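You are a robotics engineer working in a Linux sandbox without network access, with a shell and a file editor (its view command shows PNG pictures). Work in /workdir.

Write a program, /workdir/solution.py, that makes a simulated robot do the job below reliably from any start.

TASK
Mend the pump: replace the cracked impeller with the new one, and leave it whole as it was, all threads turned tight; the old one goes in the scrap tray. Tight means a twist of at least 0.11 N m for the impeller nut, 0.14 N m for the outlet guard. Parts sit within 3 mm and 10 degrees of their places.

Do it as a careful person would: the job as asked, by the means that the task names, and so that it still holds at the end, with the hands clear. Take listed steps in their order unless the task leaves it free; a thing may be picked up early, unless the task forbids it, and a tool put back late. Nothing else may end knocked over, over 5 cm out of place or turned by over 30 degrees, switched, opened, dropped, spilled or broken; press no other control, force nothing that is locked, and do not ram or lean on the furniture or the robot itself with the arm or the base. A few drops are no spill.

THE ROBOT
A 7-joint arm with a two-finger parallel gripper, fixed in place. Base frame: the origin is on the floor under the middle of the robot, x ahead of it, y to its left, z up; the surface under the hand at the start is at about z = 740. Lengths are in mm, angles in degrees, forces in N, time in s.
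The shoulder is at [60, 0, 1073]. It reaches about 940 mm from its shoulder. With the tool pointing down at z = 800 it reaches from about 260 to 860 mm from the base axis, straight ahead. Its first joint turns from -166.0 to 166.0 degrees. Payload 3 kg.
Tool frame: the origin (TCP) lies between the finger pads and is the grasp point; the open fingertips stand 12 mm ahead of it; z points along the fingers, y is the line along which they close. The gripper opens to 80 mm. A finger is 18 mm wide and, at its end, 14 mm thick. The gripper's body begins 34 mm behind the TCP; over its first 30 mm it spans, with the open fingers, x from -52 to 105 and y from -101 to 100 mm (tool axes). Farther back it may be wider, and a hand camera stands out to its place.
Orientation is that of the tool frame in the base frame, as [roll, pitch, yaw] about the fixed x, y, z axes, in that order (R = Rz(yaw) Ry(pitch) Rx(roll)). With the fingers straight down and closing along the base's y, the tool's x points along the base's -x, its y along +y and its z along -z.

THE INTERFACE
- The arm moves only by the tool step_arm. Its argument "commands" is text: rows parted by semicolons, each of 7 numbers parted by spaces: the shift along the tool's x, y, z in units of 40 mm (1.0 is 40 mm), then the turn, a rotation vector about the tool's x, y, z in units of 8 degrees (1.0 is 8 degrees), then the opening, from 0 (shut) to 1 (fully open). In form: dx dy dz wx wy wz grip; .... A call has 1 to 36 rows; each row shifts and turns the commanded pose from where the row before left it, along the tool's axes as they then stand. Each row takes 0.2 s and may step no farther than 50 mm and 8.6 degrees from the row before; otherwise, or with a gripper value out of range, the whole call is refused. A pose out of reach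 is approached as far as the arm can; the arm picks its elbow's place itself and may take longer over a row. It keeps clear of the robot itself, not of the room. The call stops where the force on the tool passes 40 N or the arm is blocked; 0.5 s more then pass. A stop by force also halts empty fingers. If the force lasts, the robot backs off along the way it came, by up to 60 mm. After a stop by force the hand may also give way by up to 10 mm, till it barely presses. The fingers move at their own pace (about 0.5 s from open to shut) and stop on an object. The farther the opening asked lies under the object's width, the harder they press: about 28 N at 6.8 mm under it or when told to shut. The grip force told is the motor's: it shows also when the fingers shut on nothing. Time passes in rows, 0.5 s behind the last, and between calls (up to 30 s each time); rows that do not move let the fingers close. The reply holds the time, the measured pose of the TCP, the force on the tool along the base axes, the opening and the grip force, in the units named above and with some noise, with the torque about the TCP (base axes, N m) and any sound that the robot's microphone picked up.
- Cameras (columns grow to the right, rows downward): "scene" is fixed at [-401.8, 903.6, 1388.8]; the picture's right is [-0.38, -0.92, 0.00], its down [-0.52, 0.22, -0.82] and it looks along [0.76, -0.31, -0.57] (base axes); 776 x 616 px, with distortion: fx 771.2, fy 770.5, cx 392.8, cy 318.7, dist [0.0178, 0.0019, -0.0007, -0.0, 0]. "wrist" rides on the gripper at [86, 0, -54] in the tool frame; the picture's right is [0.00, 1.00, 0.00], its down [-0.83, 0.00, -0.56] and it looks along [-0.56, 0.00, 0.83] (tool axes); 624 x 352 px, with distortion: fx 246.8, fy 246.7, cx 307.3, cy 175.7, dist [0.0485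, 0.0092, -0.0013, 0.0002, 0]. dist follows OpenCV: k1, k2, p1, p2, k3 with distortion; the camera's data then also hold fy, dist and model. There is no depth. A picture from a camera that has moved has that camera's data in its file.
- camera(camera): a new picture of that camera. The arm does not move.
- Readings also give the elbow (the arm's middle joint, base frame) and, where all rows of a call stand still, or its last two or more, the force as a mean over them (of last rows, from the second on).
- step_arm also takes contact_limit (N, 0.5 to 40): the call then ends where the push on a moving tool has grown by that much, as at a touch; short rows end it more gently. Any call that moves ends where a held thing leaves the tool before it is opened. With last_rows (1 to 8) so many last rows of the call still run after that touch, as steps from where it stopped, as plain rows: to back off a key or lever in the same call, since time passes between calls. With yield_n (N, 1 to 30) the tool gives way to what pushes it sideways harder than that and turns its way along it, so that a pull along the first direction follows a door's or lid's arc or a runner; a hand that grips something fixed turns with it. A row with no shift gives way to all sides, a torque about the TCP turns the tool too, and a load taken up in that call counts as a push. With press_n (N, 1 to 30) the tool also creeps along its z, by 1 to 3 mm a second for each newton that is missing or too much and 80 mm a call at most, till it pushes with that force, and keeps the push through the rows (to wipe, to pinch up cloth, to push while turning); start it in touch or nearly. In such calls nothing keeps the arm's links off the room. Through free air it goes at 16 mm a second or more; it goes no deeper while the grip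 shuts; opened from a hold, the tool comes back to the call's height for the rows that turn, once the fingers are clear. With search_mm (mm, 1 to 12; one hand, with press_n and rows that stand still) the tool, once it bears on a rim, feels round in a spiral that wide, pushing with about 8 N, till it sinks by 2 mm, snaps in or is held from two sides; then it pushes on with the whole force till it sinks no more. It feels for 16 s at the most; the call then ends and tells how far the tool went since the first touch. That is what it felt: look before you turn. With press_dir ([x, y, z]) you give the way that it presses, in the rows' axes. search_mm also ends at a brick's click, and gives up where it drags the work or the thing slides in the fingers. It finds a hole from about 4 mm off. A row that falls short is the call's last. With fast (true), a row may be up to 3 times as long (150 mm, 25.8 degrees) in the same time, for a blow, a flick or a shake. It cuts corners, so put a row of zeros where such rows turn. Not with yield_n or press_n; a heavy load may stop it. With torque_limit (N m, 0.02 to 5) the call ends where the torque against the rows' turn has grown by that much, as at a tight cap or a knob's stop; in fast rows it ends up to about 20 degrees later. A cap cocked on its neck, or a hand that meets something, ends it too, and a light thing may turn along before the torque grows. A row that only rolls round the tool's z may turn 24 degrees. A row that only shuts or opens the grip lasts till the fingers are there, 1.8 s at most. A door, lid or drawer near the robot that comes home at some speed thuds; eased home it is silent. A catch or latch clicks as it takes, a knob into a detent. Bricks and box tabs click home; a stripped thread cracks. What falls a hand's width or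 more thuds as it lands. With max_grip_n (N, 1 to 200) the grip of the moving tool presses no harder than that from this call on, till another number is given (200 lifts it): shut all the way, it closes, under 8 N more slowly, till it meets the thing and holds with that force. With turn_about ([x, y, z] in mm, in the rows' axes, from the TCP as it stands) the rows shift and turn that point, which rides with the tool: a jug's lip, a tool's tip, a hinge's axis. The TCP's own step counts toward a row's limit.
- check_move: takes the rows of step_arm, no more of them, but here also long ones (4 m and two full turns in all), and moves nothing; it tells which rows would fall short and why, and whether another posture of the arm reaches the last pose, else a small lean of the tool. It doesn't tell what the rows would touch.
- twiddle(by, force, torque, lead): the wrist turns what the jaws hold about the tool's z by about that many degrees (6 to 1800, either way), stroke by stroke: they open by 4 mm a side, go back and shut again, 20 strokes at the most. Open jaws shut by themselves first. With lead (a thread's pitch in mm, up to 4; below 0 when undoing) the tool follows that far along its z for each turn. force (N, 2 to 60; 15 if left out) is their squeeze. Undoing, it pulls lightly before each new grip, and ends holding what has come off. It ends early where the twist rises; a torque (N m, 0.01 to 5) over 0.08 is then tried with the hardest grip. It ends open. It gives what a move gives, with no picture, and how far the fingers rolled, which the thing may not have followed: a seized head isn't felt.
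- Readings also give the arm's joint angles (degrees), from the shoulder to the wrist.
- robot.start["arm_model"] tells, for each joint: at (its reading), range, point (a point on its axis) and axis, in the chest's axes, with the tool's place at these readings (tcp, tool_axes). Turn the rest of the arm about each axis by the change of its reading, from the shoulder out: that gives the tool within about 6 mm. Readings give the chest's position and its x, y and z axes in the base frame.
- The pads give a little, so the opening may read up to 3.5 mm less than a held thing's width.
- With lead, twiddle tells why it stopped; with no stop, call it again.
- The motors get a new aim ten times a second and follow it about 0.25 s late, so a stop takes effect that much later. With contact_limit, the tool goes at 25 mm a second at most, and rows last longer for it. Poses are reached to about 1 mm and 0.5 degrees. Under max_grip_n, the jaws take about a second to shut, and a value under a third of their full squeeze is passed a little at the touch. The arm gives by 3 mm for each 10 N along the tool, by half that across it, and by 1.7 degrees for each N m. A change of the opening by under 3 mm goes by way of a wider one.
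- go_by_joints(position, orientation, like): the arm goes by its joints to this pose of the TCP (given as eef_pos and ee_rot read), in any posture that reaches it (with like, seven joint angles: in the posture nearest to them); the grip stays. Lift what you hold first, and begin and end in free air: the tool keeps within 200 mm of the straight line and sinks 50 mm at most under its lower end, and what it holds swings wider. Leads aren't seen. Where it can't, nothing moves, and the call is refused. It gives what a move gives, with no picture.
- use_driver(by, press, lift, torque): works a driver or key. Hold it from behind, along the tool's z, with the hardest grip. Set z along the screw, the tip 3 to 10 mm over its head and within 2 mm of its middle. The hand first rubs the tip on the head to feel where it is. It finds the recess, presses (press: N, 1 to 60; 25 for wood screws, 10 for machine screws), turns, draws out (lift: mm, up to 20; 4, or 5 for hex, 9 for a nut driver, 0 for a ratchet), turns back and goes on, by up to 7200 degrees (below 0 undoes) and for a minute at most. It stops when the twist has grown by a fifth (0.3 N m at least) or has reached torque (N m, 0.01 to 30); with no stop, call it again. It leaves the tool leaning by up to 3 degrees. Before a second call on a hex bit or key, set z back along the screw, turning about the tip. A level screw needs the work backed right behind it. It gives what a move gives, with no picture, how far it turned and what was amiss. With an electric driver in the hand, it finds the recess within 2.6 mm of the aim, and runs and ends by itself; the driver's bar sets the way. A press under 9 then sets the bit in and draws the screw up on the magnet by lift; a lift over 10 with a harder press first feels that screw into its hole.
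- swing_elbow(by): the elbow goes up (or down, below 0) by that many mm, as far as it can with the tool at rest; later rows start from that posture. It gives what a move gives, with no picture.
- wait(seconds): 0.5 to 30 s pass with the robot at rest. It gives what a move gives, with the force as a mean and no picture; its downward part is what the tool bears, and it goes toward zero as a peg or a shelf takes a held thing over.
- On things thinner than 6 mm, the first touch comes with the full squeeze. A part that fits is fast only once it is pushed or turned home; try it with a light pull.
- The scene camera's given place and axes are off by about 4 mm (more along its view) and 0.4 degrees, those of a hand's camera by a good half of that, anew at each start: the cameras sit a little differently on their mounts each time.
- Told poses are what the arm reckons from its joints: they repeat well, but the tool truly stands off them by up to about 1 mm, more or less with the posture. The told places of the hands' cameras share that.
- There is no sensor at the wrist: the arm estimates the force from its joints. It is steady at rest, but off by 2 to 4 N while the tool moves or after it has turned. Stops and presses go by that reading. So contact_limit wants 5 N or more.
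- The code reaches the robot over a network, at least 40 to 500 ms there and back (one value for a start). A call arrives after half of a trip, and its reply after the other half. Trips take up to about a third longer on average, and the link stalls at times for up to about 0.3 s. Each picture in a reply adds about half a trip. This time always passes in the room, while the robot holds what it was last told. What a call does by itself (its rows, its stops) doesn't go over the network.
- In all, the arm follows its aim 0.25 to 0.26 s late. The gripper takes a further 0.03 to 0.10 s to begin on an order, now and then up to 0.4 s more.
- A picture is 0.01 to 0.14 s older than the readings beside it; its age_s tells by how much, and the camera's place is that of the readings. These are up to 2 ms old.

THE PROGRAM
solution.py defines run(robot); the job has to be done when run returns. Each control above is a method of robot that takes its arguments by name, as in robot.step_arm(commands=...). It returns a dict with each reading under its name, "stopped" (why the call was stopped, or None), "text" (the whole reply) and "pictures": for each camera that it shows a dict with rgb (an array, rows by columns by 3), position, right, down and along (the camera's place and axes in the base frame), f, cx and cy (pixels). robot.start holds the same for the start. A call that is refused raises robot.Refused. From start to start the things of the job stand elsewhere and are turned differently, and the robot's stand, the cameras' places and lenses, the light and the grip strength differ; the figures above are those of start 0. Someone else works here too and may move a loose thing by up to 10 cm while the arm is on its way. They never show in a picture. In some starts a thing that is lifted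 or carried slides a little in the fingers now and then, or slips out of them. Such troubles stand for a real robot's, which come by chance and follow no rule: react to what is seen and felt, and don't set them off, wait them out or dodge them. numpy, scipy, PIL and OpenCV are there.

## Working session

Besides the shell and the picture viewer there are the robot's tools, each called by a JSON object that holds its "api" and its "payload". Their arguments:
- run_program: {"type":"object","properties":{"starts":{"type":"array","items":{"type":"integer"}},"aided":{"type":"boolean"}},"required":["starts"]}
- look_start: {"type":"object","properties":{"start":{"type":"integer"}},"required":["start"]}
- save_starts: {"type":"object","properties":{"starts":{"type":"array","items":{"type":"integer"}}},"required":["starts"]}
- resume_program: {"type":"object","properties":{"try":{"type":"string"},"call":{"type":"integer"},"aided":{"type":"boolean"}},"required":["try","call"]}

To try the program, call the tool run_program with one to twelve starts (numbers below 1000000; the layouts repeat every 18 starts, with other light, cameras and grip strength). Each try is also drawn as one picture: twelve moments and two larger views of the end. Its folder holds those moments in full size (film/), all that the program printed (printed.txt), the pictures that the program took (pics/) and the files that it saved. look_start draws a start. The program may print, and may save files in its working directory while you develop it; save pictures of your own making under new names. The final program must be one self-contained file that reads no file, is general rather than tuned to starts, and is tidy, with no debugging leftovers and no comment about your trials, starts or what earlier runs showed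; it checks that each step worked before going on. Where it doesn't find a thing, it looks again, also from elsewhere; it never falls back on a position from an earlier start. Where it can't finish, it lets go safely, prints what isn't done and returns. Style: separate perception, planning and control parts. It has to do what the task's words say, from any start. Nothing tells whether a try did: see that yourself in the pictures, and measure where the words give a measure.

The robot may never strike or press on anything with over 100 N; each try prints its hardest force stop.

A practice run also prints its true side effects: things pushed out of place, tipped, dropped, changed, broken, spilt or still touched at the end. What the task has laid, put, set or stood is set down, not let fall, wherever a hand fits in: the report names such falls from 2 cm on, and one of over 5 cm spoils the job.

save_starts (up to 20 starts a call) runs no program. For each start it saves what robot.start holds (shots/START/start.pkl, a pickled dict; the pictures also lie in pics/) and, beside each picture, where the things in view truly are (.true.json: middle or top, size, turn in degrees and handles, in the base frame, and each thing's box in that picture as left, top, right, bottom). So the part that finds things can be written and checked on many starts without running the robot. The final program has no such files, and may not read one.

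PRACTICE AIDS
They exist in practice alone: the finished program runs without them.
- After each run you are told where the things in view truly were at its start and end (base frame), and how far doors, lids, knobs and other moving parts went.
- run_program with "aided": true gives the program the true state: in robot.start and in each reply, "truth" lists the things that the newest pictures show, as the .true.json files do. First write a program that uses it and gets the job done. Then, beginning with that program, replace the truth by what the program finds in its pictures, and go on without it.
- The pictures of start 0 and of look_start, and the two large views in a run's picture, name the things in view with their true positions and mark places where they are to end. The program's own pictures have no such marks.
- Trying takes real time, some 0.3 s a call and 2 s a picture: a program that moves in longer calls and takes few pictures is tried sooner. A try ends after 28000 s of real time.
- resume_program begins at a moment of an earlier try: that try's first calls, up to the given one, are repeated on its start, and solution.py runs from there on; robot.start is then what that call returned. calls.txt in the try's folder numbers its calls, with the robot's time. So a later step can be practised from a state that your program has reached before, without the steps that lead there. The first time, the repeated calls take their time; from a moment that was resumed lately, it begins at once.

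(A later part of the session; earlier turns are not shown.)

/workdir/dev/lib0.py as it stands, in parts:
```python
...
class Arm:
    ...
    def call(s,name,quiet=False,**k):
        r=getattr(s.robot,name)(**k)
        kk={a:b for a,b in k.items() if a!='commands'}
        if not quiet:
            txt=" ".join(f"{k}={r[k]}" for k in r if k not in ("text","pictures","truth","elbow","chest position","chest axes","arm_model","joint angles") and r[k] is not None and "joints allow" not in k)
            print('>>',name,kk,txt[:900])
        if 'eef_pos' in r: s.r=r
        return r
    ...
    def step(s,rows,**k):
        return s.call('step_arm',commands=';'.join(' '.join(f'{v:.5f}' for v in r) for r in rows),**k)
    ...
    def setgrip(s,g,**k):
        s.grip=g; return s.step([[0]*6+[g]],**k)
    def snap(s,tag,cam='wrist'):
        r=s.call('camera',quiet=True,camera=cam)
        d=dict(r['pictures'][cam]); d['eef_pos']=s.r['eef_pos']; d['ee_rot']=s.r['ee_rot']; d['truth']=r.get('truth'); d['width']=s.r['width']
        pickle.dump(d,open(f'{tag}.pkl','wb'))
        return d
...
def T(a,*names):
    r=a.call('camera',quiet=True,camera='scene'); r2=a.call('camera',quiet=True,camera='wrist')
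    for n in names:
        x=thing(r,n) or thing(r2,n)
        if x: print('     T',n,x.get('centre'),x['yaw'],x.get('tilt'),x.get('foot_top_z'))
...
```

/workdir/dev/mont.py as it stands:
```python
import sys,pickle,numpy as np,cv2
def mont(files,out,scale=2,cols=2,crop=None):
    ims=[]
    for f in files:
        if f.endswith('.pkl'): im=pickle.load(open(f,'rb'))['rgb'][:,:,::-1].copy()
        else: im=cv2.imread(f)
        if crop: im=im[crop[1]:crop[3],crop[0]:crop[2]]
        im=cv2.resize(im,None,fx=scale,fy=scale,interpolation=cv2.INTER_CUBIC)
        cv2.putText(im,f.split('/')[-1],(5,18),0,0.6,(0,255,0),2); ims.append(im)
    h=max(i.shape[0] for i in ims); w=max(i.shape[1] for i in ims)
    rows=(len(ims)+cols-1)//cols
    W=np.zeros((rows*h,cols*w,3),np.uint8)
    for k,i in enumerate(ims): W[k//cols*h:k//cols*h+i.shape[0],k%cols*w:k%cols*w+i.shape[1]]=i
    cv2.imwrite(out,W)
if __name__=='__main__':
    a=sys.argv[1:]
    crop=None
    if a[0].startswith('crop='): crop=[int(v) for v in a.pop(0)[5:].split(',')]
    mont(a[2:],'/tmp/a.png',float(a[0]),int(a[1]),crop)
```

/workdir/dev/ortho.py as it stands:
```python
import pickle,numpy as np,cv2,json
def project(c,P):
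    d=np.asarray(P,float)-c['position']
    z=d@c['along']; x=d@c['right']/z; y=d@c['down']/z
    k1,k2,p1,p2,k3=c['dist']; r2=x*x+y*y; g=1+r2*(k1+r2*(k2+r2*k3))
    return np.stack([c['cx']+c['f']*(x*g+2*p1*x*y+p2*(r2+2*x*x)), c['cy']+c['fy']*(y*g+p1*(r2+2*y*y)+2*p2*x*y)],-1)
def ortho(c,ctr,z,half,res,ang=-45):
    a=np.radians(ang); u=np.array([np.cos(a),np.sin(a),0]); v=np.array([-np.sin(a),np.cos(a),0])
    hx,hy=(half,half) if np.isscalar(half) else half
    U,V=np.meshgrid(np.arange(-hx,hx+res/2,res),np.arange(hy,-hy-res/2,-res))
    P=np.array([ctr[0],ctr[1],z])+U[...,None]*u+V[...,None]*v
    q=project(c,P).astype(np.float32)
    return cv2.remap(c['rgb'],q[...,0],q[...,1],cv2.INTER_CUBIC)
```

{"api": "resume_program", "payload": {"try": "runs/004_start0", "call": 51, "aided": true}}

```text
start 0: the program ran to its end; ended at 311 s after 45 calls; force stops 0; side effects: none; picture: runs/005_start0/film.png
truly, at the start (base frame, mm): new impeller middle [458.0, 517.0, 752.0], turned -13.0 degrees; impeller nut middle [290.0, 643.0, 839.0], turned -45.0 degrees; outlet guard middle [290.0, 643.0, 840.0], turned -45.0 degrees; cracked impeller middle [290.0, 643.0, 819.0], turned -45.0 degrees; scrap tray top [159.0, 834.0, 744.0], turned -44.0 degrees; blue plug middle [493.0, 272.0, 747.0], turned 17.0 degrees; green plug middle [526.0, 304.0, 747.0], turned 17.0 degrees; red plug middle [558.0, 337.0, 747.0], turned 17.0 degrees; yellow plug middle [591.0, 369.0, 747.0], turned 17.0 degrees
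truly, at the end (base frame, mm): new impeller middle [458.0, 517.0, 752.0], turned -13.0 degrees; impeller nut middle [326.0, 439.0, 747.0], turned 118.0 degrees; outlet guard middle [423.0, 353.0, 770.0], turned 124.0 degrees; cracked impeller middle [290.0, 643.0, 819.0], turned -45.0 degrees; scrap tray top [159.0, 834.0, 744.0], turned -44.0 degrees; pump unit leaflet middle [487.0, 783.0, 873.0], turned -51.0 degrees; scrap tray middle [159.0, 834.0, 755.0], turned -44.0 degrees; yellow plug middle [591.0, 369.0, 747.0], turned 17.0 degrees; red plug middle [558.0, 337.0, 747.0], turned 17.0 degrees; green plug middle [526.0, 304.0, 747.0], turned 17.0 degrees; blue plug middle [493.0, 272.0, 747.0], turned 17.0 degrees
orce=[-0.5, 0.9, -0.3] wrist_torque=[-0.08, -0.25, 0.03] width=13.7 finger_force=0.1
     T cracked impeller [290.0, 643.0, 819.0] -45.0 0 [807.0, 832.0]
>> step_arm {} stopped=stopped in row 1: the held thing left the tool; the commanded pose is now the measured one t=298.3 eef_pos=[287.7, 643.0, 878.6] ee_rot=[-179.9, -0.2, -134.9] ft_force=[-0.9, 0.4, -1.2] wrist_torque=[-0.02, -0.2, 0.13] width=0.0 finger_force=21.5 stopped in row 1=the held thing left the tool; the commanded pose is now the measured one
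>> step_arm {} t=300.4 eef_pos=[186.4, 794.3, 804.6] ee_rot=[-180.0, 0.0, -135.0] ft_force=[-1.5, 0.2, 0.5] wrist_torque=[-0.01, -0.35, 0.12] width=0.0 finger_force=21.8 out of reach, approached as far as the arm can=row 6 (row 6: the arm is stretched; short by 15.0 mm and 0.0 degrees)
>> step_arm {'contact_limit': 6} t=301.6 eef_pos=[184.4, 795.8, 799.9] ee_rot=[179.8, 0.4, -135.0] ft_force=[0.8, -0.3, 0.0] wrist_torque=[-0.08, 0.05, -0.13] width=0.0 finger_force=22.1 out of reach, approached as far as the arm can=row 3 (row 3: the arm is stretched; short by 5.0 mm and 0.0 degrees)
>> step_arm {} t=302.6 eef_pos=[184.4, 795.7, 799.9] ee_rot=[179.8, 0.4, -135.0] ft_force=[0.9, 0.0, 0.2] mean force=[0.84, 0.09, 0.05] wrist_torque=[-0.11, 0.08, -0.13] width=40.0 finger_force=0.0
     T cracked impeller [290.0, 643.0, 819.0] -45.0 0 [807.0, 832.0]
>> step_arm {} t=303.7 eef_pos=[183.5, 796.0, 803.9] ee_rot=[179.9, 0.4, -135.0] ft_force=[1.6, 0.3, -0.2] wrist_torque=[0.01, 0.18, -0.23] width=40.0 finger_force=0.0 out of reach, approached as far as the arm can=row 1 (row 1: the arm is stretched; short by 27.0 mm and 0.0 degrees)
>> step_arm {} t=306.2 eef_pos=[289.9, 642.0, 880.2] ee_rot=[179.9, 0.1, -135.0] ft_force=[1.0, -1.7, -0.4] wrist_torque=[0.14, 0.1, -0.06] width=79.9 finger_force=0.0
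>> step_arm {} t=307.4 eef_pos=[340.0, 693.4, 859.0] ee_rot=[-179.8, -0.4, -134.9] ft_force=[0.6, -1.3, -1.2] wrist_torque=[0.1, 0.08, 0.0] width=79.9 finger_force=0.0
>> step_arm {} t=308.7 eef_pos=[289.5, 642.8, 860.8] ee_rot=[179.9, 0.4, -135.1] ft_force=[0.9, 0.1, 0.1] wrist_torque=[0.05, 0.14, -0.04] width=79.9 finger_force=0.1
>> step_arm {} t=309.6 eef_pos=[290.1, 642.9, 841.9] ee_rot=[-179.9, -0.2, -135.0] ft_force=[-0.5, 0.6, 0.4] wrist_torque=[-0.22, -0.06, 0.05] width=79.9 finger_force=0.1
>> step_arm {} t=310.6 eef_pos=[289.1, 643.1, 878.9] ee_rot=[180.0, 0.0, -135.0] ft_force=[-0.5, -1.1, -2.3] wrist_torque=[0.07, 0.12, -0.15] width=79.9 finger_force=0.1
```

```bash
cd /workdir; cat runs/005_start0/printed.txt | cut -c1-330 | sed -n 1,24p;  sed -n 52,80p runs/005_start0/calls.txt | tr '\n' ';'; cd runs/005_start0; python3 ../../dev/mont.py 1.5 2 nheld.pkl ndown.pkl npark.pkl o880.pkl o860b.pkl o_touch.pkl o_grip.pkl o_held.pkl
```

```text
>> step_arm {} t=276.1 eef_pos=[290.2, 643.2, 883.7] ee_rot=[-179.9, 0.8, -134.3] ft_force=[1.1, 0.4, -0.9] wrist_torque=[-0.13, 0.08, -0.16] width=22.0 finger_force=18.0
>> step_arm {} t=276.9 eef_pos=[290.3, 643.1, 880.2] ee_rot=[179.8, 0.2, -135.4] ft_force=[0.7, -0.8, 0.7] wrist_torque=[0.03, 0.03, -0.07] width=22.0 finger_force=17.7
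>> step_arm {} t=278.8 eef_pos=[324.4, 437.1, 880.3] ee_rot=[179.9, -0.1, -135.2] ft_force=[0.0, -0.5, -0.4] wrist_torque=[-0.06, 0.16, -0.17] width=22.0 finger_force=18.4
>> step_arm {} t=280.0 eef_pos=[324.7, 439.1, 769.6] ee_rot=[-179.9, 0.1, -134.8] ft_force=[0.1, -1.6, -0.4] wrist_torque=[0.25, 0.03, -0.08] width=22.0 finger_force=18.1
>> step_arm {'contact_limit': 6} stopped=stopped in row 5: the force on the tool changed by as much as was asked; the commanded pose now lies on the row's line, as far along as the tool got t=281.7 eef_pos=[326.2, 438.5, 760.8] ee_rot=[180.0, 0.0, -134.9] ft_force=[-0.3, 0.1, 1.2] wrist_torque=[-0.05, -0.08, 0.05] width=22.0 fin
>> step_arm {} t=282.8 eef_pos=[326.2, 438.5, 760.8] ee_rot=[180.0, 0.0, -134.9] ft_force=[-0.2, -0.2, 1.3] mean force=[-0.23, -0.03, 1.23] wrist_torque=[-0.04, -0.04, 0.04] width=40.0 finger_force=0.1
     T impeller nut [326.0, 439.0, 747.0] 118.0 0 [740.0, 754.0]
>> step_arm {} t=283.9 eef_pos=[324.3, 437.7, 800.0] ee_rot=[180.0, 0.1, -134.9] ft_force=[-0.4, -0.2, -2.8] wrist_torque=[-0.07, 0.02, -0.07] width=40.0 finger_force=0.0
>> step_arm {} t=285.3 eef_pos=[326.4, 437.4, 880.4] ee_rot=[180.0, 0.0, -134.9] ft_force=[-0.4, 0.0, -1.1] wrist_torque=[-0.19, 0.03, -0.17] width=40.0 finger_force=0.1
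>> step_arm {} t=287.1 eef_pos=[290.4, 644.2, 878.8] ee_rot=[-179.7, -0.2, -135.1] ft_force=[0.1, 0.8, -0.7] wrist_torque=[-0.3, 0.04, -0.06] width=40.0 finger_force=0.1
>> step_arm {} t=288.2 eef_pos=[324.9, 678.5, 860.2] ee_rot=[179.5, -0.1, -135.0] ft_force=[-0.3, 0.2, -1.1] wrist_torque=[-0.15, -0.02, 0.0] width=40.0 finger_force=0.1
>> step_arm {} t=289.4 eef_pos=[291.0, 642.6, 860.8] ee_rot=[180.0, 0.4, -135.0] ft_force=[0.5, 0.2, -0.5] wrist_torque=[-0.05, 0.22, -0.09] width=32.8 finger_force=0.1
>> step_arm {'contact_limit': 6} stopped=stopped in row 9: the force on the tool changed by as much as was asked; the commanded pose now lies on the row's line, as far along as the tool got t=291.8 eef_pos=[290.6, 642.9, 832.3] ee_rot=[180.0, -0.1, -135.0] ft_force=[-1.5, -0.7, 1.5] wrist_torque=[-0.08, -0.29, 0.03] width=32.8 f
>> step_arm {} t=292.8 eef_pos=[289.2, 643.1, 834.0] ee_rot=[-179.9, -0.1, -135.0] ft_force=[-1.2, 0.8, -0.4] wrist_torque=[-0.12, -0.28, -0.08] width=32.8 finger_force=0.0
>> step_arm {'max_grip_n': 20} t=294.5 eef_pos=[289.3, 642.7, 833.8] ee_rot=[-179.9, -0.1, -135.0] ft_force=[-0.4, -0.1, -1.1] mean force=[-0.49, 0.03, -0.85] wrist_torque=[-0.03, -0.21, -0.07] width=19.4 finger_force=17.0
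>> step_arm {} t=297.0 eef_pos=[289.2, 642.7, 879.0] ee_rot=[-179.9, -0.1, -135.0] ft_force=[-0.5, 0.9, -0.3] wrist_torque=[-0.08, -0.25, 0.03] width=13.7 finger_force=0.1
     T cracked impeller [290.0, 643.0, 819.0] -45.0 0 [807.0, 832.0]
>> step_arm {} stopped=stopped in row 1: the held thing left the tool; the commanded pose is now the measured one t=298.3 eef_pos=[287.7, 643.0, 878.6] ee_rot=[-179.9, -0.2, -134.9] ft_force=[-0.9, 0.4, -1.2] wrist_torque=[-0.02, -0.2, 0.13] width=0.0 finger_force=21.5 stopped in row 1=the held thing left the tool; the commanded
>> step_arm {} t=300.4 eef_pos=[186.4, 794.3, 804.6] ee_rot=[-180.0, 0.0, -135.0] ft_force=[-1.5, 0.2, 0.5] wrist_torque=[-0.01, -0.35, 0.12] width=0.0 finger_force=21.8 out of reach, approached as far as the arm can=row 6 (row 6: the arm is stretched; short by 15.0 mm and 0.0 degrees)
>> step_arm {'contact_limit': 6} t=301.6 eef_pos=[184.4, 795.8, 799.9] ee_rot=[179.8, 0.4, -135.0] ft_force=[0.8, -0.3, 0.0] wrist_torque=[-0.08, 0.05, -0.13] width=0.0 finger_force=22.1 out of reach, approached as far as the arm can=row 3 (row 3: the arm is stretched; short by 5.0 mm and 0.0 degrees)
>> step_arm {} t=302.6 eef_pos=[184.4, 795.7, 799.9] ee_rot=[179.8, 0.4, -135.0] ft_force=[0.9, 0.0, 0.2] mean force=[0.84, 0.09, 0.05] wrist_torque=[-0.11, 0.08, -0.13] width=40.0 finger_force=0.0
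     T cracked impeller [290.0, 643.0, 819.0] -45.0 0 [807.0, 832.0]
>> step_arm {} t=303.7 eef_pos=[183.5, 796.0, 803.9] ee_rot=[179.9, 0.4, -135.0] ft_force=[1.6, 0.3, -0.2] wrist_torque=[0.01, 0.18, -0.23] width=40.0 finger_force=0.0 out of reach, approached as far as the arm can=row 1 (row 1: the arm is stretched; short by 27.0 mm and 0.0 degrees)
>> step_arm {} t=306.2 eef_pos=[289.9, 642.0, 880.2] ee_rot=[179.9, 0.1, -135.0] ft_force=[1.0, -1.7, -0.4] wrist_torque=[0.14, 0.1, -0.06] width=79.9 finger_force=0.0
52 272.6 s wait;53 276.1 s step_arm;54 276.9 s step_arm;55 276.9 s camera;56 278.8 s step_arm;57 280.0 s step_arm;58 281.7 s step_arm;59 281.8 s camera;60 282.8 s step_arm;61 282.9 s camera;62 283.1 s camera;63 283.9 s step_arm;64 284.0 s camera;65 285.3 s step_arm;66 287.1 s step_arm;67 287.1 s camera;68 288.2 s step_arm;69 288.3 s camera;70 289.4 s step_arm;71 291.8 s step_arm;72 291.9 s camera;73 292.8 s step_arm;74 294.5 s step_arm;75 294.6 s camera;76 297.0 s step_arm;77 297.1 s camera;78 297.3 s camera;79 297.4 s camera;80 298.3 s step_arm;
```

View /tmp/a.png

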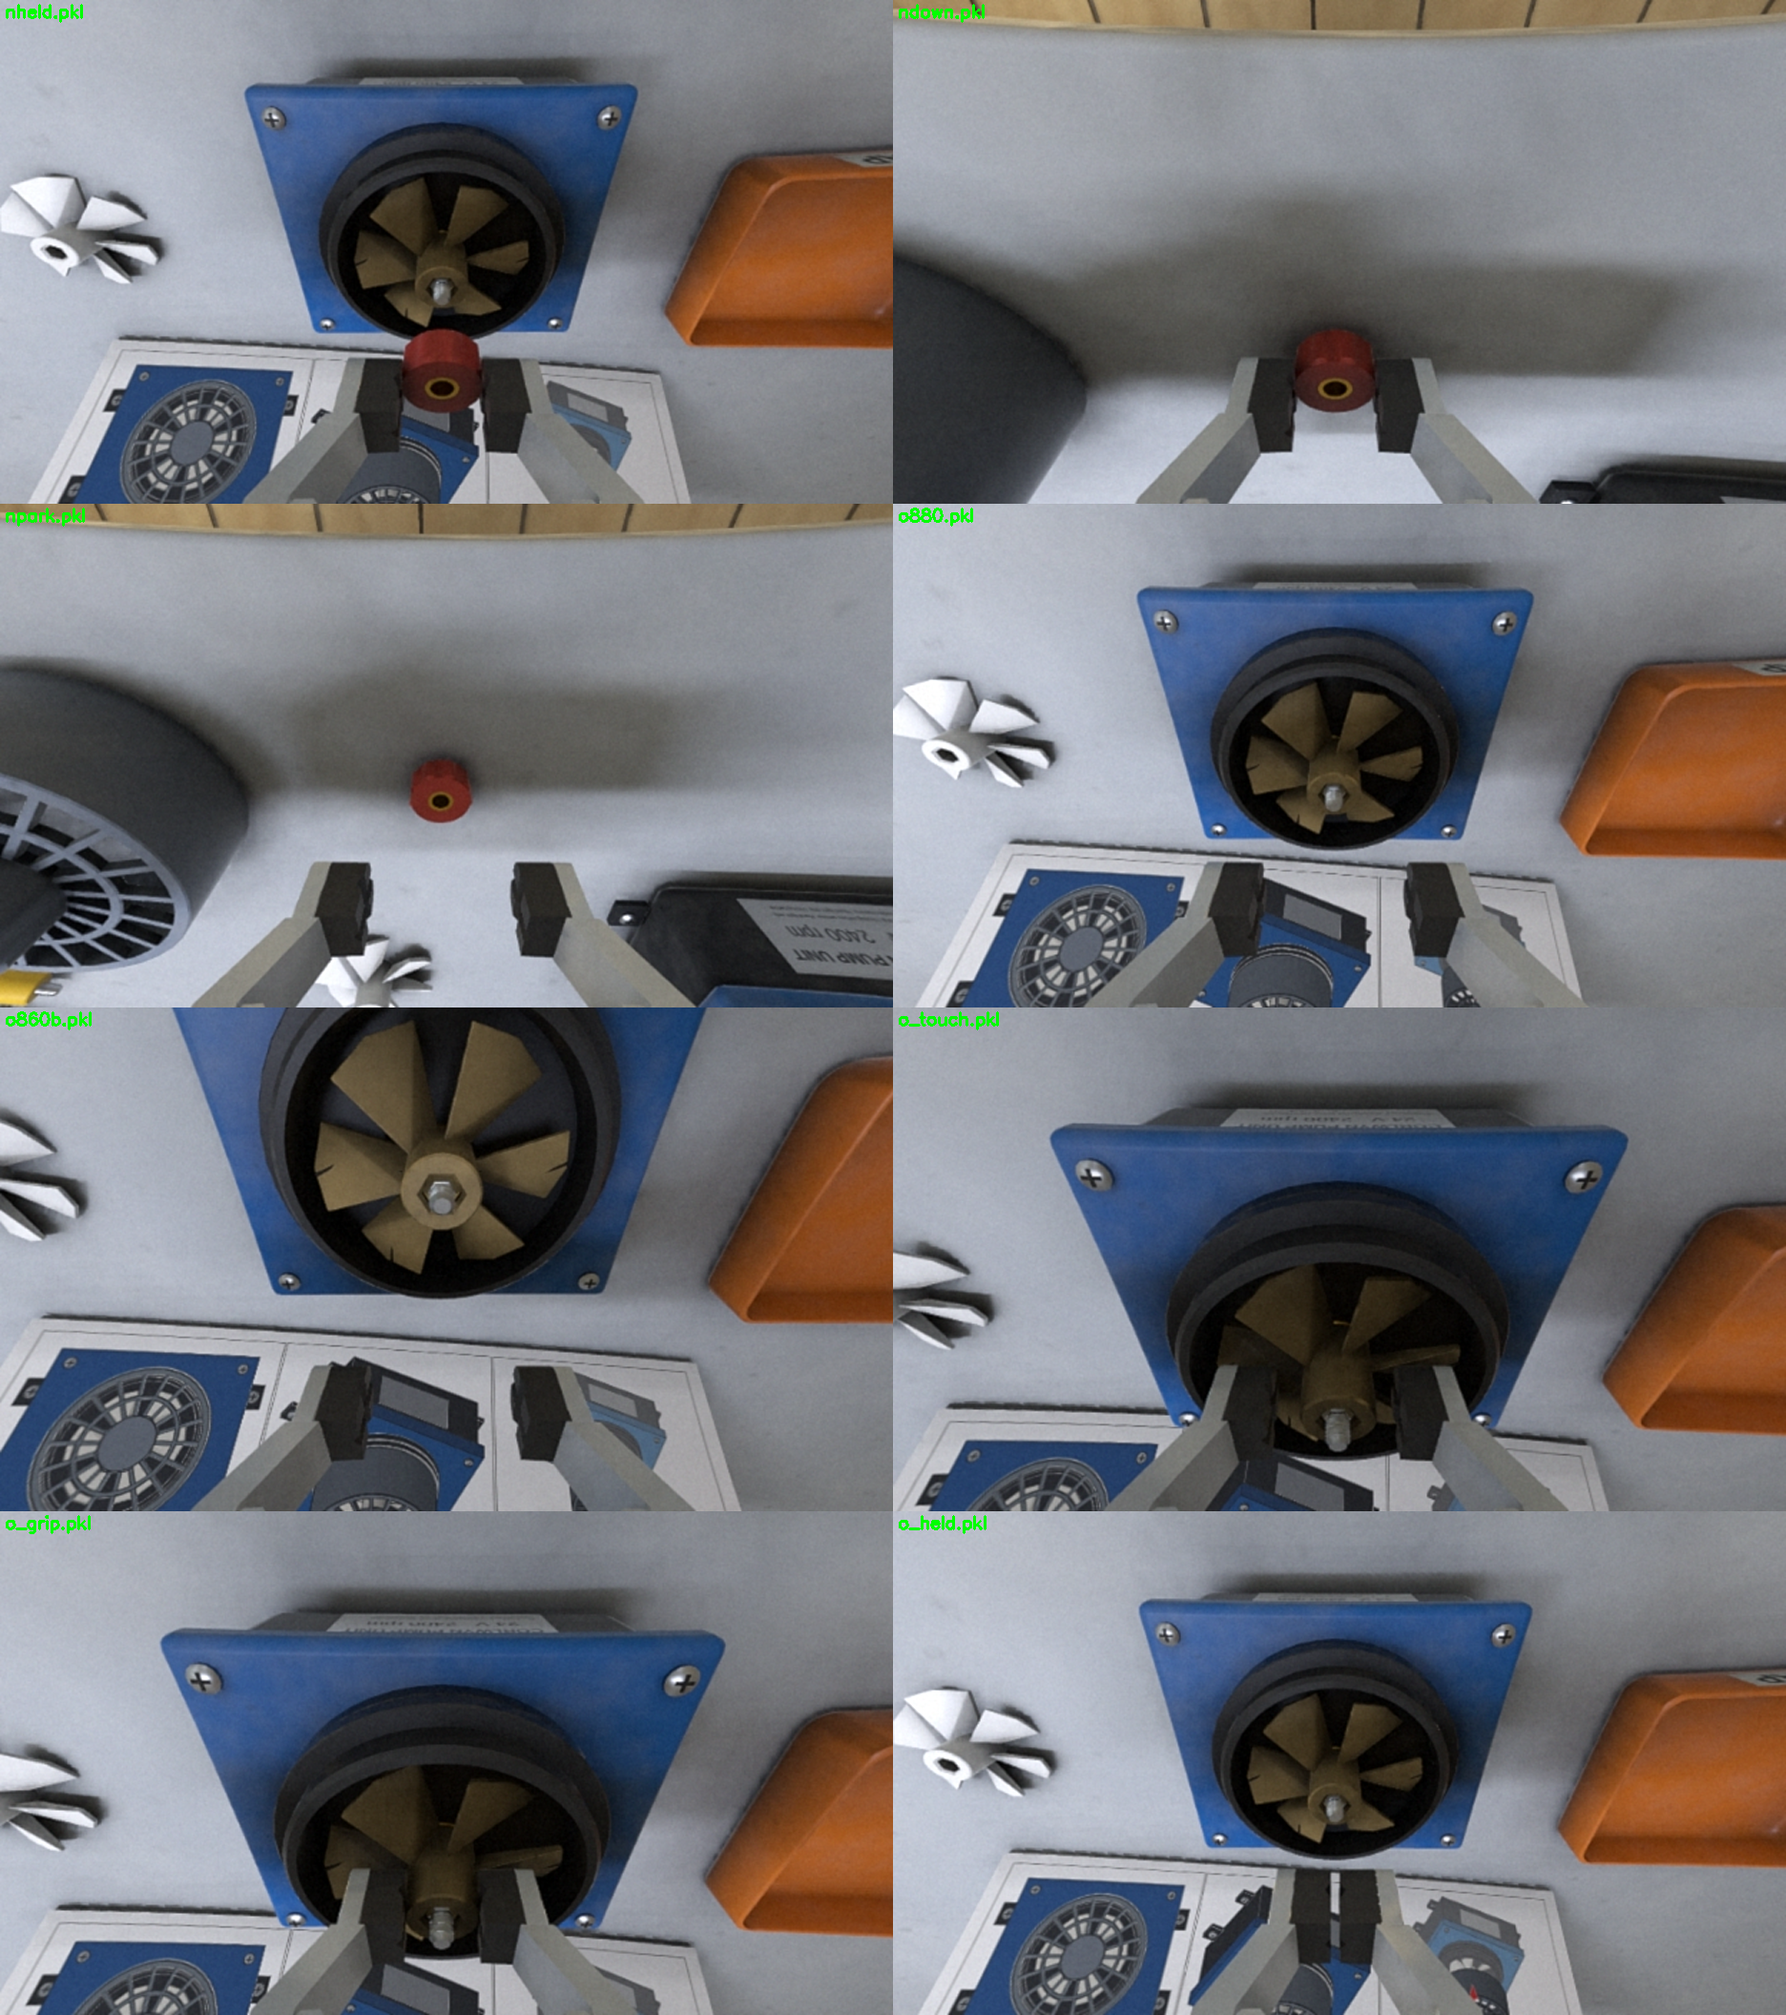

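```bash
cd /workdir; cat > /tmp/s.py <<'E'
import sys; sys.path.insert(0,'dev')
from ortho import *
def grid(im,half,res,step):
    n=im.shape[0]
    for k in np.arange(-(half//step)*step,half+1,step):
        p=int(round((k+half)/res)); col=(255,255,0) if k==0 else (0,255,0)
        for q in np.arange(-(half//step)*step,half+1,step):
            cv2.circle(im,(p,int(round((q+half)/res))),1,col,-1)
    return im
L=lambda f: pickle.load(open(f,'rb'))
ims=[]
for f,c,z,h in [('runs/005_start0/o860b.pkl',(290,643),832,15),('runs/005_start0/o860b.pkl',(290,643),815,50),('runs/003_start0/p880b.pkl',(290,643),846,15),
  ('runs/002_start0/n810.pkl',(458,517),765,15),('runs/002_start0/n900.pkl',(458,517),748,50),('runs/003_start0/p940.pkl',(290,643),800,75),
  ('runs/002_start0/g900.pkl',(290,643),871,25),('runs/002_start0/g900.pkl',(290,643),853,60),('runs/005_start0/o860b.pkl',(290,643),820,60)]:
    im=ortho(L(f),c,z,h,h/300)
    im=(255*(im/255.)**0.7).astype(np.uint8)
    ims.append(grid(im,h,h/300,5 if h<30 else 10)[:600,:600])
cv2.imwrite('/tmp/a.png',np.vstack([np.hstack(ims[k:k+3]) for k in range(0,9,3)])[:,:,::-1])
E
python3 /tmp/s.py; python3 - <<'E'
import pickle,cv2,numpy as np
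ims=[]
for f,b in [('runs/005_start0/o_grip.pkl',(210,170,410,330)),('runs/005_start0/o_touch.pkl',(210,170,410,330)),('runs/002_start0/n785.pkl',(210,130,410,290)),('runs/002_start0/g868.pkl',(0,110,125,210))]:
    im=pickle.load(open('/workdir/'+f,'rb'))['rgb'][b[1]:b[3],b[0]:b[2],::-1]
    im=(255*(im/255.)**0.6).astype(np.uint8)
    ims.append(cv2.resize(im,(800,640),interpolation=cv2.INTER_CUBIC))
cv2.imwrite('/tmp/b.png',np.vstack([np.hstack(ims[:2]),np.hstack(ims[2:])]))
E
```

```text
(no output)
```

View /tmp/a.png

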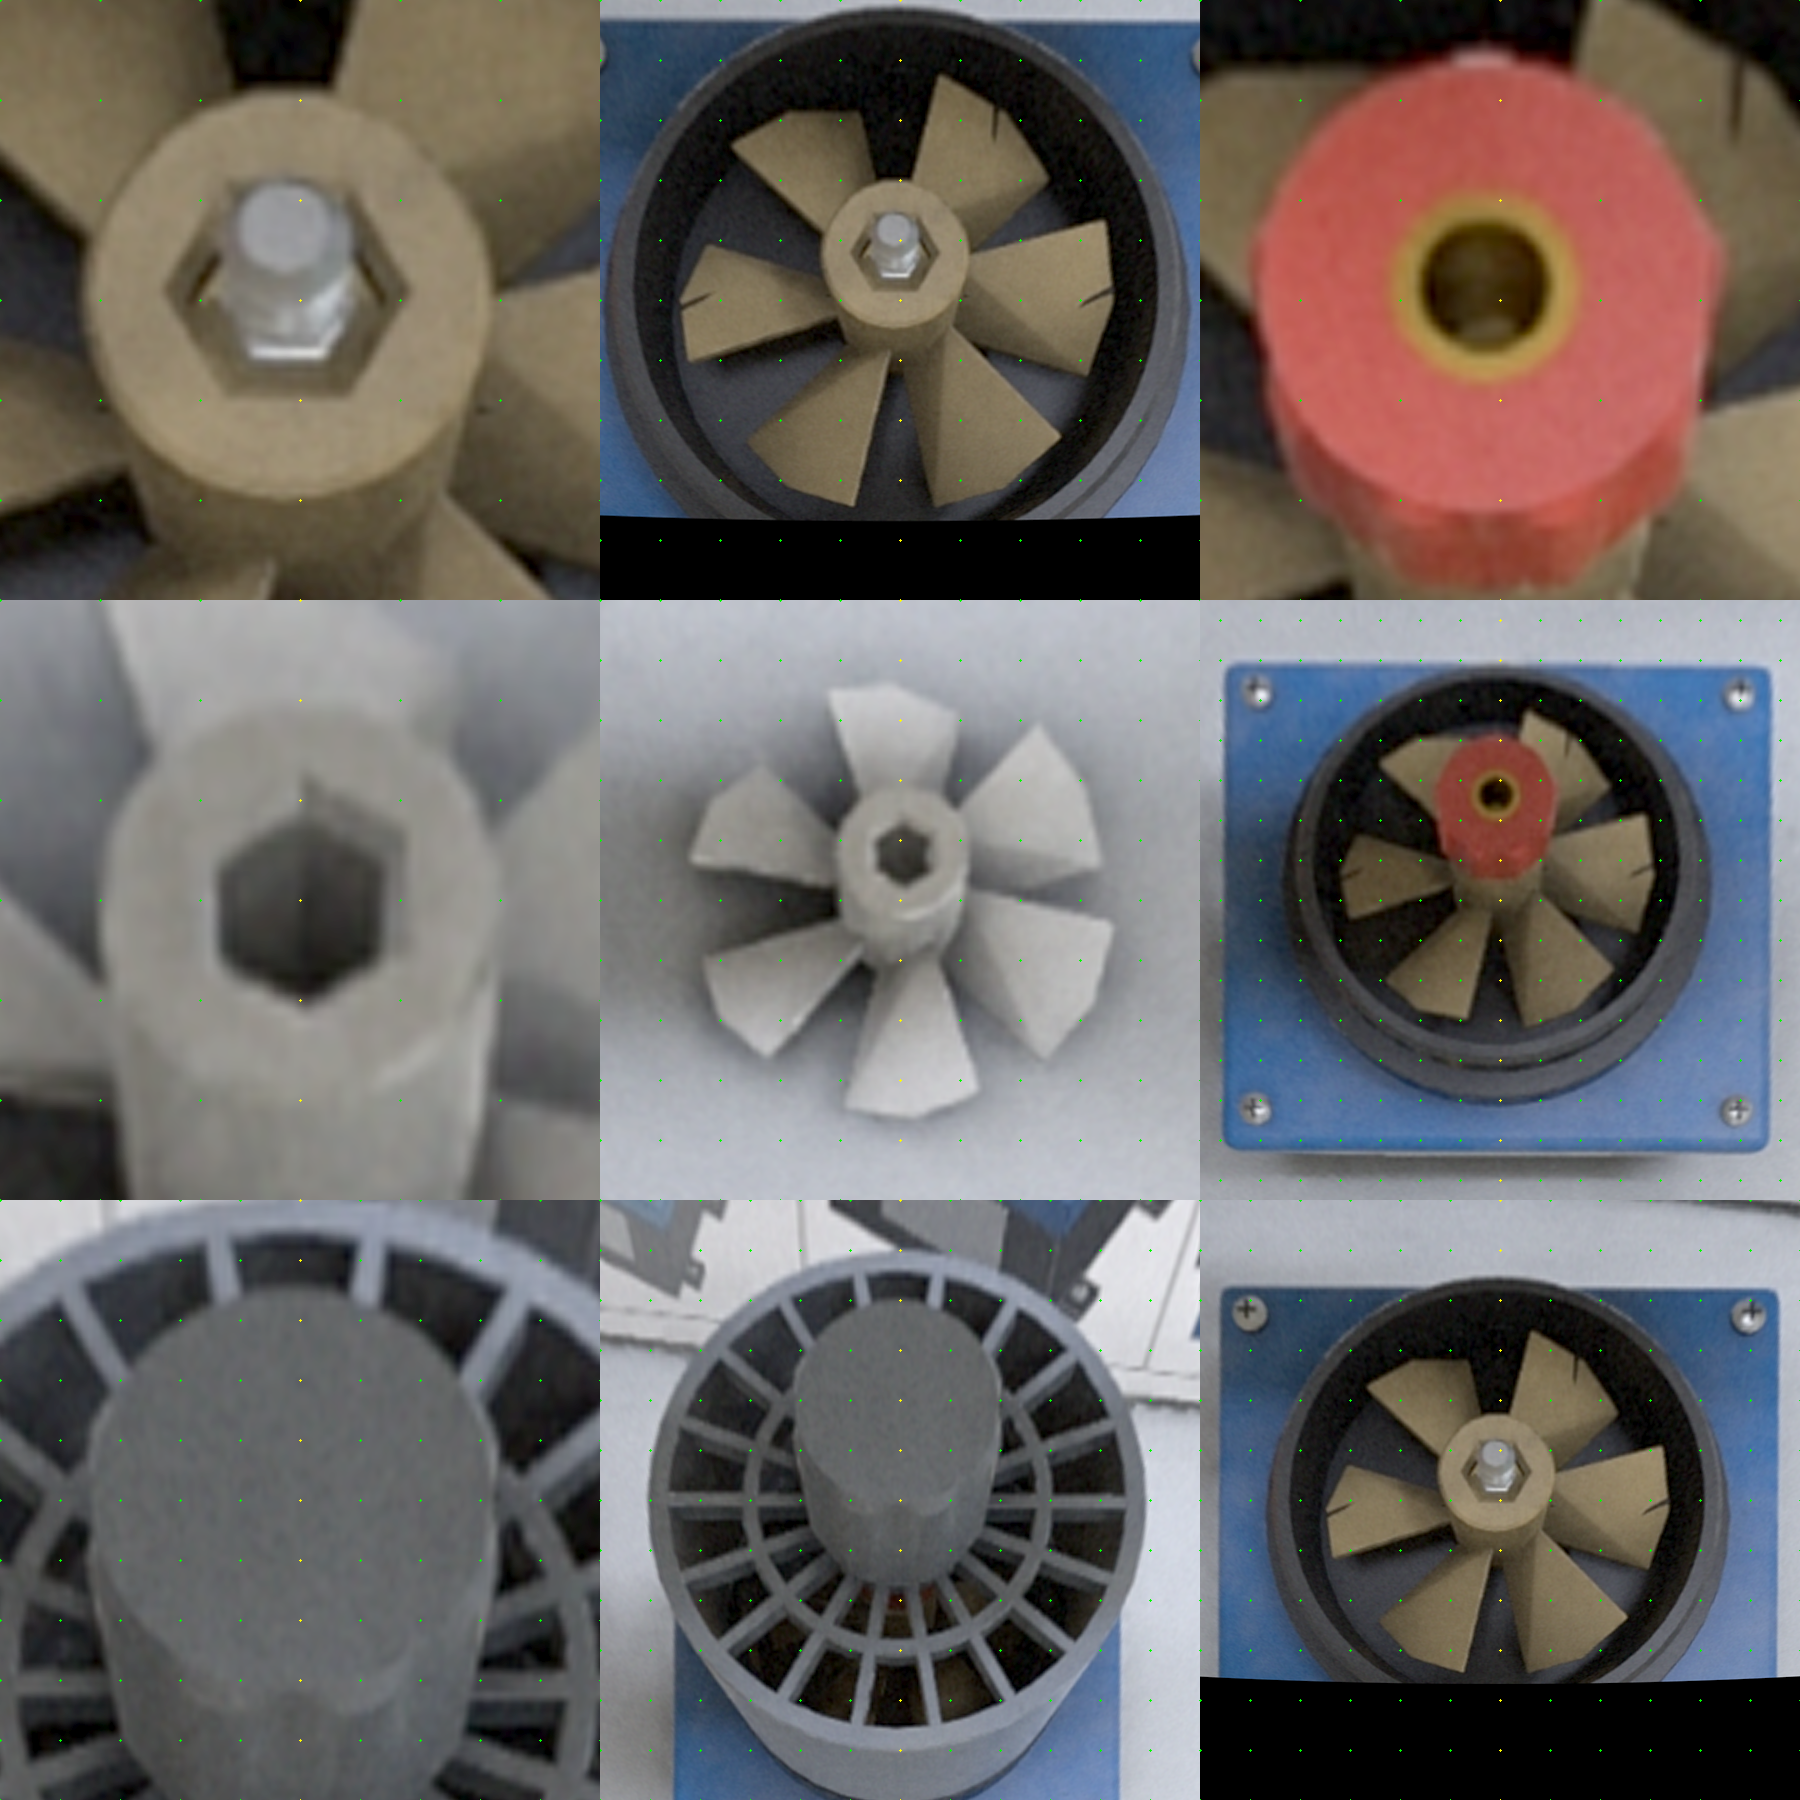

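View /tmp/b.png

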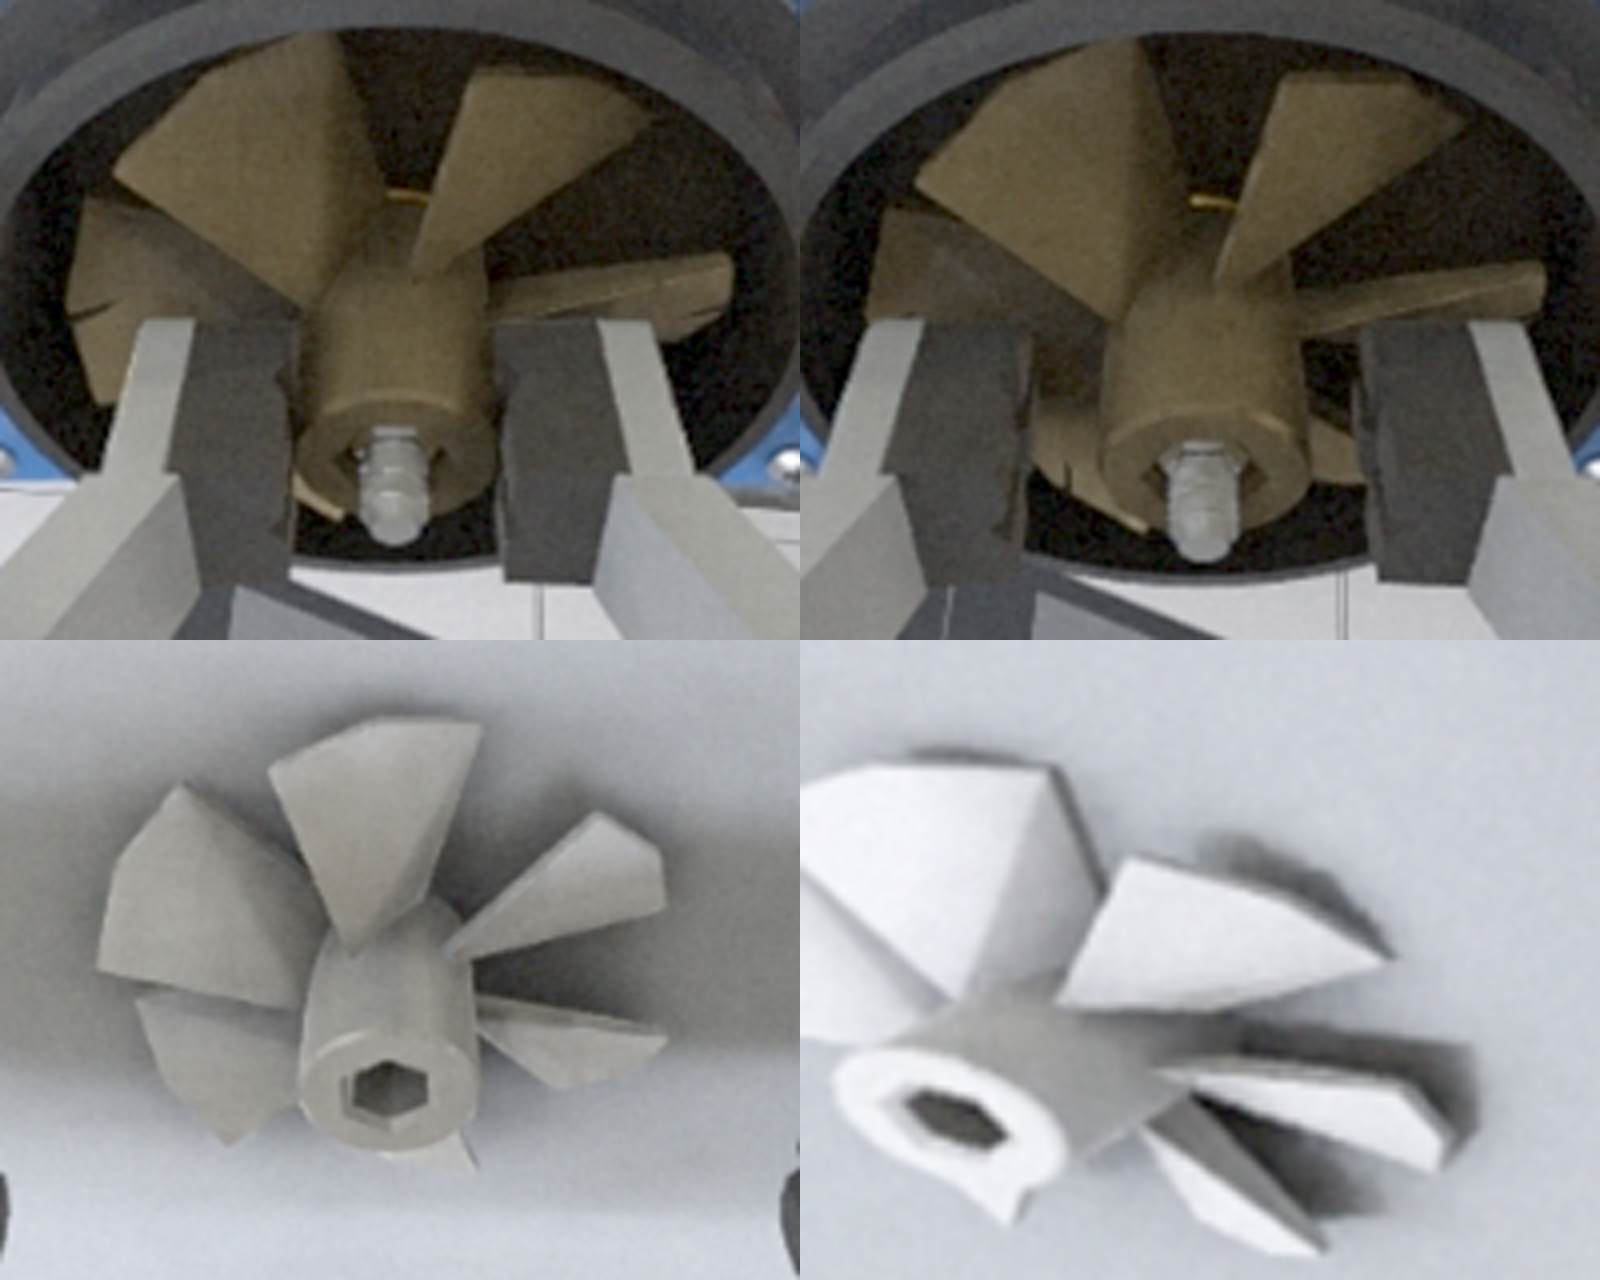

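```bash
cd /workdir; cat > dev/e4.py <<'E'
def run(robot):
    a=Arm(robot); a.r=robot.wait(seconds=0.5); a.grip=0
    g=np.array([290,643,0.])
    a.setgrip(0,max_grip_n=200)
    a.call('wait',seconds=0.5)
    for i in range(12):
        a.step([[0,0,-1/40,0,0,0,0]]*2+[[0]*7]*2)
        T(a,'cracked impeller')
    a.step([[0,0,-4/40,0,0,0,0]]*5+[[0]*7]*2)
    T(a,'cracked impeller')
    a.snap('o_held')
E
cat dev/lib0.py dev/e4.py > solution.py
```

```text
(no output)
```

{"api": "resume_program", "payload": {"try": "runs/005_start0", "call": 73, "aided": true}}

```text
start 0: the program ran to its end; ended at 319 s after 43 calls; force stops 0; side effects: pump impeller old is still touched; picture: runs/006_start0/film.png
truly, at the start (base frame, mm): new impeller middle [458.0, 517.0, 752.0], turned -13.0 degrees; impeller nut middle [290.0, 643.0, 839.0], turned -45.0 degrees; outlet guard middle [290.0, 643.0, 840.0], turned -45.0 degrees; cracked impeller middle [290.0, 643.0, 819.0], turned -45.0 degrees; scrap tray top [159.0, 834.0, 744.0], turned -44.0 degrees; blue plug middle [493.0, 272.0, 747.0], turned 17.0 degrees; green plug middle [526.0, 304.0, 747.0], turned 17.0 degrees; red plug middle [558.0, 337.0, 747.0], turned 17.0 degrees; yellow plug middle [591.0, 369.0, 747.0], turned 17.0 degrees
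truly, at the end (base frame, mm): new impeller middle [458.0, 517.0, 752.0], turned -13.0 degrees; impeller nut middle [326.0, 439.0, 747.0], turned 117.0 degrees; outlet guard middle [423.0, 353.0, 770.0], turned 124.0 degrees; cracked impeller middle [290.0, 644.0, 864.0], turned -45.0 degrees; scrap tray top [159.0, 834.0, 744.0], turned -44.0 degrees; pump unit leaflet middle [487.0, 783.0, 873.0], turned -51.0 degrees; scrap tray middle [159.0, 834.0, 755.0], turned -44.0 degrees; yellow plug middle [591.0, 369.0, 747.0], turned 17.0 degrees; red plug middle [558.0, 337.0, 747.0], turned 17.0 degrees; green plug middle [526.0, 304.0, 747.0], turned 17.0 degrees; blue plug middle [493.0, 272.0, 747.0], turned 17.0 degrees
 828.0] -45.0 0 [815.0, 840.0]
>> step_arm {} t=304.4 eef_pos=[289.2, 642.9, 844.1] ee_rot=[-180.0, -0.1, -135.0] ft_force=[-0.2, 0.1, -1.2] mean force=[-0.27, 0.35, -1.02] wrist_torque=[-0.14, -0.12, -0.01] width=19.1 finger_force=28.0
     T cracked impeller [290.0, 644.0, 830.0] -45.0 0 [817.0, 842.0]
>> step_arm {} t=306.1 eef_pos=[289.1, 643.0, 846.1] ee_rot=[-180.0, -0.1, -135.0] ft_force=[0.0, -0.5, -0.7] mean force=[-0.31, -0.33, -0.99] wrist_torque=[-0.06, -0.15, 0.03] width=19.1 finger_force=27.4
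     T cracked impeller [290.0, 644.0, 832.0] -45.0 0 [819.0, 844.0]
>> step_arm {} t=307.8 eef_pos=[289.1, 642.8, 847.9] ee_rot=[-180.0, -0.1, -135.0] ft_force=[-0.4, -0.4, -1.7] mean force=[-0.36, -0.16, -1.35] wrist_torque=[-0.08, -0.22, 0.03] width=19.1 finger_force=27.9
     T cracked impeller [290.0, 644.0, 834.0] -45.0 0 [821.0, 846.0]
>> step_arm {} t=309.4 eef_pos=[289.3, 643.0, 849.9] ee_rot=[-180.0, -0.1, -135.0] ft_force=[-0.6, 1.1, -1.4] mean force=[-0.43, 0.74, -1.42] wrist_torque=[-0.24, -0.23, 0.06] width=19.1 finger_force=27.4
     T cracked impeller [290.0, 644.0, 836.0] -45.0 0 [823.0, 848.0]
>> step_arm {} t=311.1 eef_pos=[289.1, 642.8, 851.7] ee_rot=[-180.0, -0.1, -135.0] ft_force=[-0.8, 0.4, -2.8] mean force=[-0.88, 0.24, -2.9] wrist_torque=[-0.15, -0.16, -0.02] width=19.1 finger_force=28.0
     T cracked impeller [290.0, 644.0, 838.0] -45.0 0 [825.0, 850.0]
>> step_arm {} t=312.9 eef_pos=[289.0, 642.9, 854.1] ee_rot=[-180.0, -0.1, -135.0] ft_force=[-0.7, 1.1, -2.0] mean force=[-0.65, 1.05, -2.72] wrist_torque=[-0.27, -0.15, -0.01] width=19.1 finger_force=28.1
     T cracked impeller [290.0, 644.0, 840.0] -45.0 0 [827.0, 852.0]
>> step_arm {} t=314.5 eef_pos=[289.1, 642.9, 856.0] ee_rot=[-180.0, -0.1, -135.0] ft_force=[0.6, 1.1, -1.7] mean force=[0.18, 0.64, -2.04] wrist_torque=[-0.29, 0.0, -0.03] width=19.1 finger_force=28.5
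     T cracked impeller [290.0, 644.0, 842.0] -45.0 0 [829.0, 854.0]
>> step_arm {} t=316.2 eef_pos=[289.2, 642.8, 857.9] ee_rot=[-180.0, -0.1, -135.0] ft_force=[-0.3, 1.6, -1.2] mean force=[-0.49, 1.39, -1.52] wrist_torque=[-0.31, -0.16, 0.04] width=19.1 finger_force=27.7
     T cracked impeller [290.0, 644.0, 844.0] -45.0 0 [831.0, 856.0]
>> step_arm {} t=318.5 eef_pos=[289.4, 642.8, 878.1] ee_rot=[-180.0, -0.1, -135.0] ft_force=[-1.1, 1.6, -1.0] mean force=[-1.09, 1.45, -1.27] wrist_torque=[-0.26, -0.35, -0.09] width=19.1 finger_force=27.9
     T cracked impeller [290.0, 644.0, 864.0] -45.0 0 [851.0, 876.0]
```

```bash
cd /workdir; cat runs/006_start0/printed.txt | cut -c1-260 | sed 's/>> step_arm {}//; s/ft_force=[^]]*]//' | head -12
```

```text
>> step_arm {'max_grip_n': 200} t=295.1 eef_pos=[289.3, 643.2, 833.8] ee_rot=[-179.9, -0.1, -135.0]  mean force=[-0.17, -0.9, -1.6] wrist_torque=[-0.07, -0.32, 0.03] width=19.1 finger_force=28.2
>> wait {'seconds': 0.5} t=296.2 eef_pos=[289.2, 643.2, 833.8] ee_rot=[-180.0, -0.1, -135.0]  mean force=[-1.0, -0.87, -2.2] wrist_torque=[-0.1, -0.28, 0.05] width=19.1 finger_force=27.9
 t=297.6 eef_pos=[289.5, 643.1, 835.9] ee_rot=[-180.0, -0.1, -135.0]  mean force=[-0.67, 0.48, -1.23] wrist_torque=[-0.18, -0.31, 0.03] width=19.1 finger_force=27.3
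     T cracked impeller [290.0, 644.0, 822.0] -45.0 0 [809.0, 834.0]
 t=299.3 eef_pos=[289.0, 643.1, 838.0] ee_rot=[-180.0, -0.1, -135.0]  mean force=[-1.53, 1.15, -1.15] wrist_torque=[-0.29, -0.32, 0.05] width=19.1 finger_force=27.9
     T cracked impeller [290.0, 644.0, 824.0] -45.0 0 [811.0, 836.0]
 t=301.0 eef_pos=[289.1, 643.1, 840.0] ee_rot=[-180.0, -0.1, -135.0]  mean force=[-1.76, 0.73, -1.03] wrist_torque=[-0.25, -0.32, 0.03] width=19.1 finger_force=28.3
     T cracked impeller [290.0, 644.0, 826.0] -45.0 0 [813.0, 838.0]
 t=302.7 eef_pos=[289.3, 642.8, 842.1] ee_rot=[-180.0, -0.1, -135.0]  mean force=[-0.44, 0.87, -0.92] wrist_torque=[-0.19, -0.11, 0.03] width=19.1 finger_force=28.4
     T cracked impeller [290.0, 644.0, 828.0] -45.0 0 [815.0, 840.0]
 t=304.4 eef_pos=[289.2, 642.9, 844.1] ee_rot=[-180.0, -0.1, -135.0]  mean force=[-0.27, 0.35, -1.02] wrist_torque=[-0.14, -0.12, -0.01] width=19.1 finger_force=28.0
     T cracked impeller [290.0, 644.0, 830.0] -45.0 0 [817.0, 842.0]
```

```bash
cd /workdir; cat > dev/e5.py <<'E'
def run(robot):
    a=Arm(robot); a.grip=0
    for i in range(5):
        a.step([[0,0,-5/40,0,0,0,0]]*2)
        T(a,'cracked impeller')
    for i in range(3):
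        a.call('wait',seconds=1)
        T(a,'cracked impeller')
E
cat dev/lib0.py dev/e5.py > solution.py; ls runs/005_start0/film
```

```text
00_107s.png
01_170s.png
02_170s.png
03_241s.png
04_270s.png
05_270s.png
06_283s.png
07_283s.png
08_297s.png
09_303s.png
10_303s.png
11_311s.png
```

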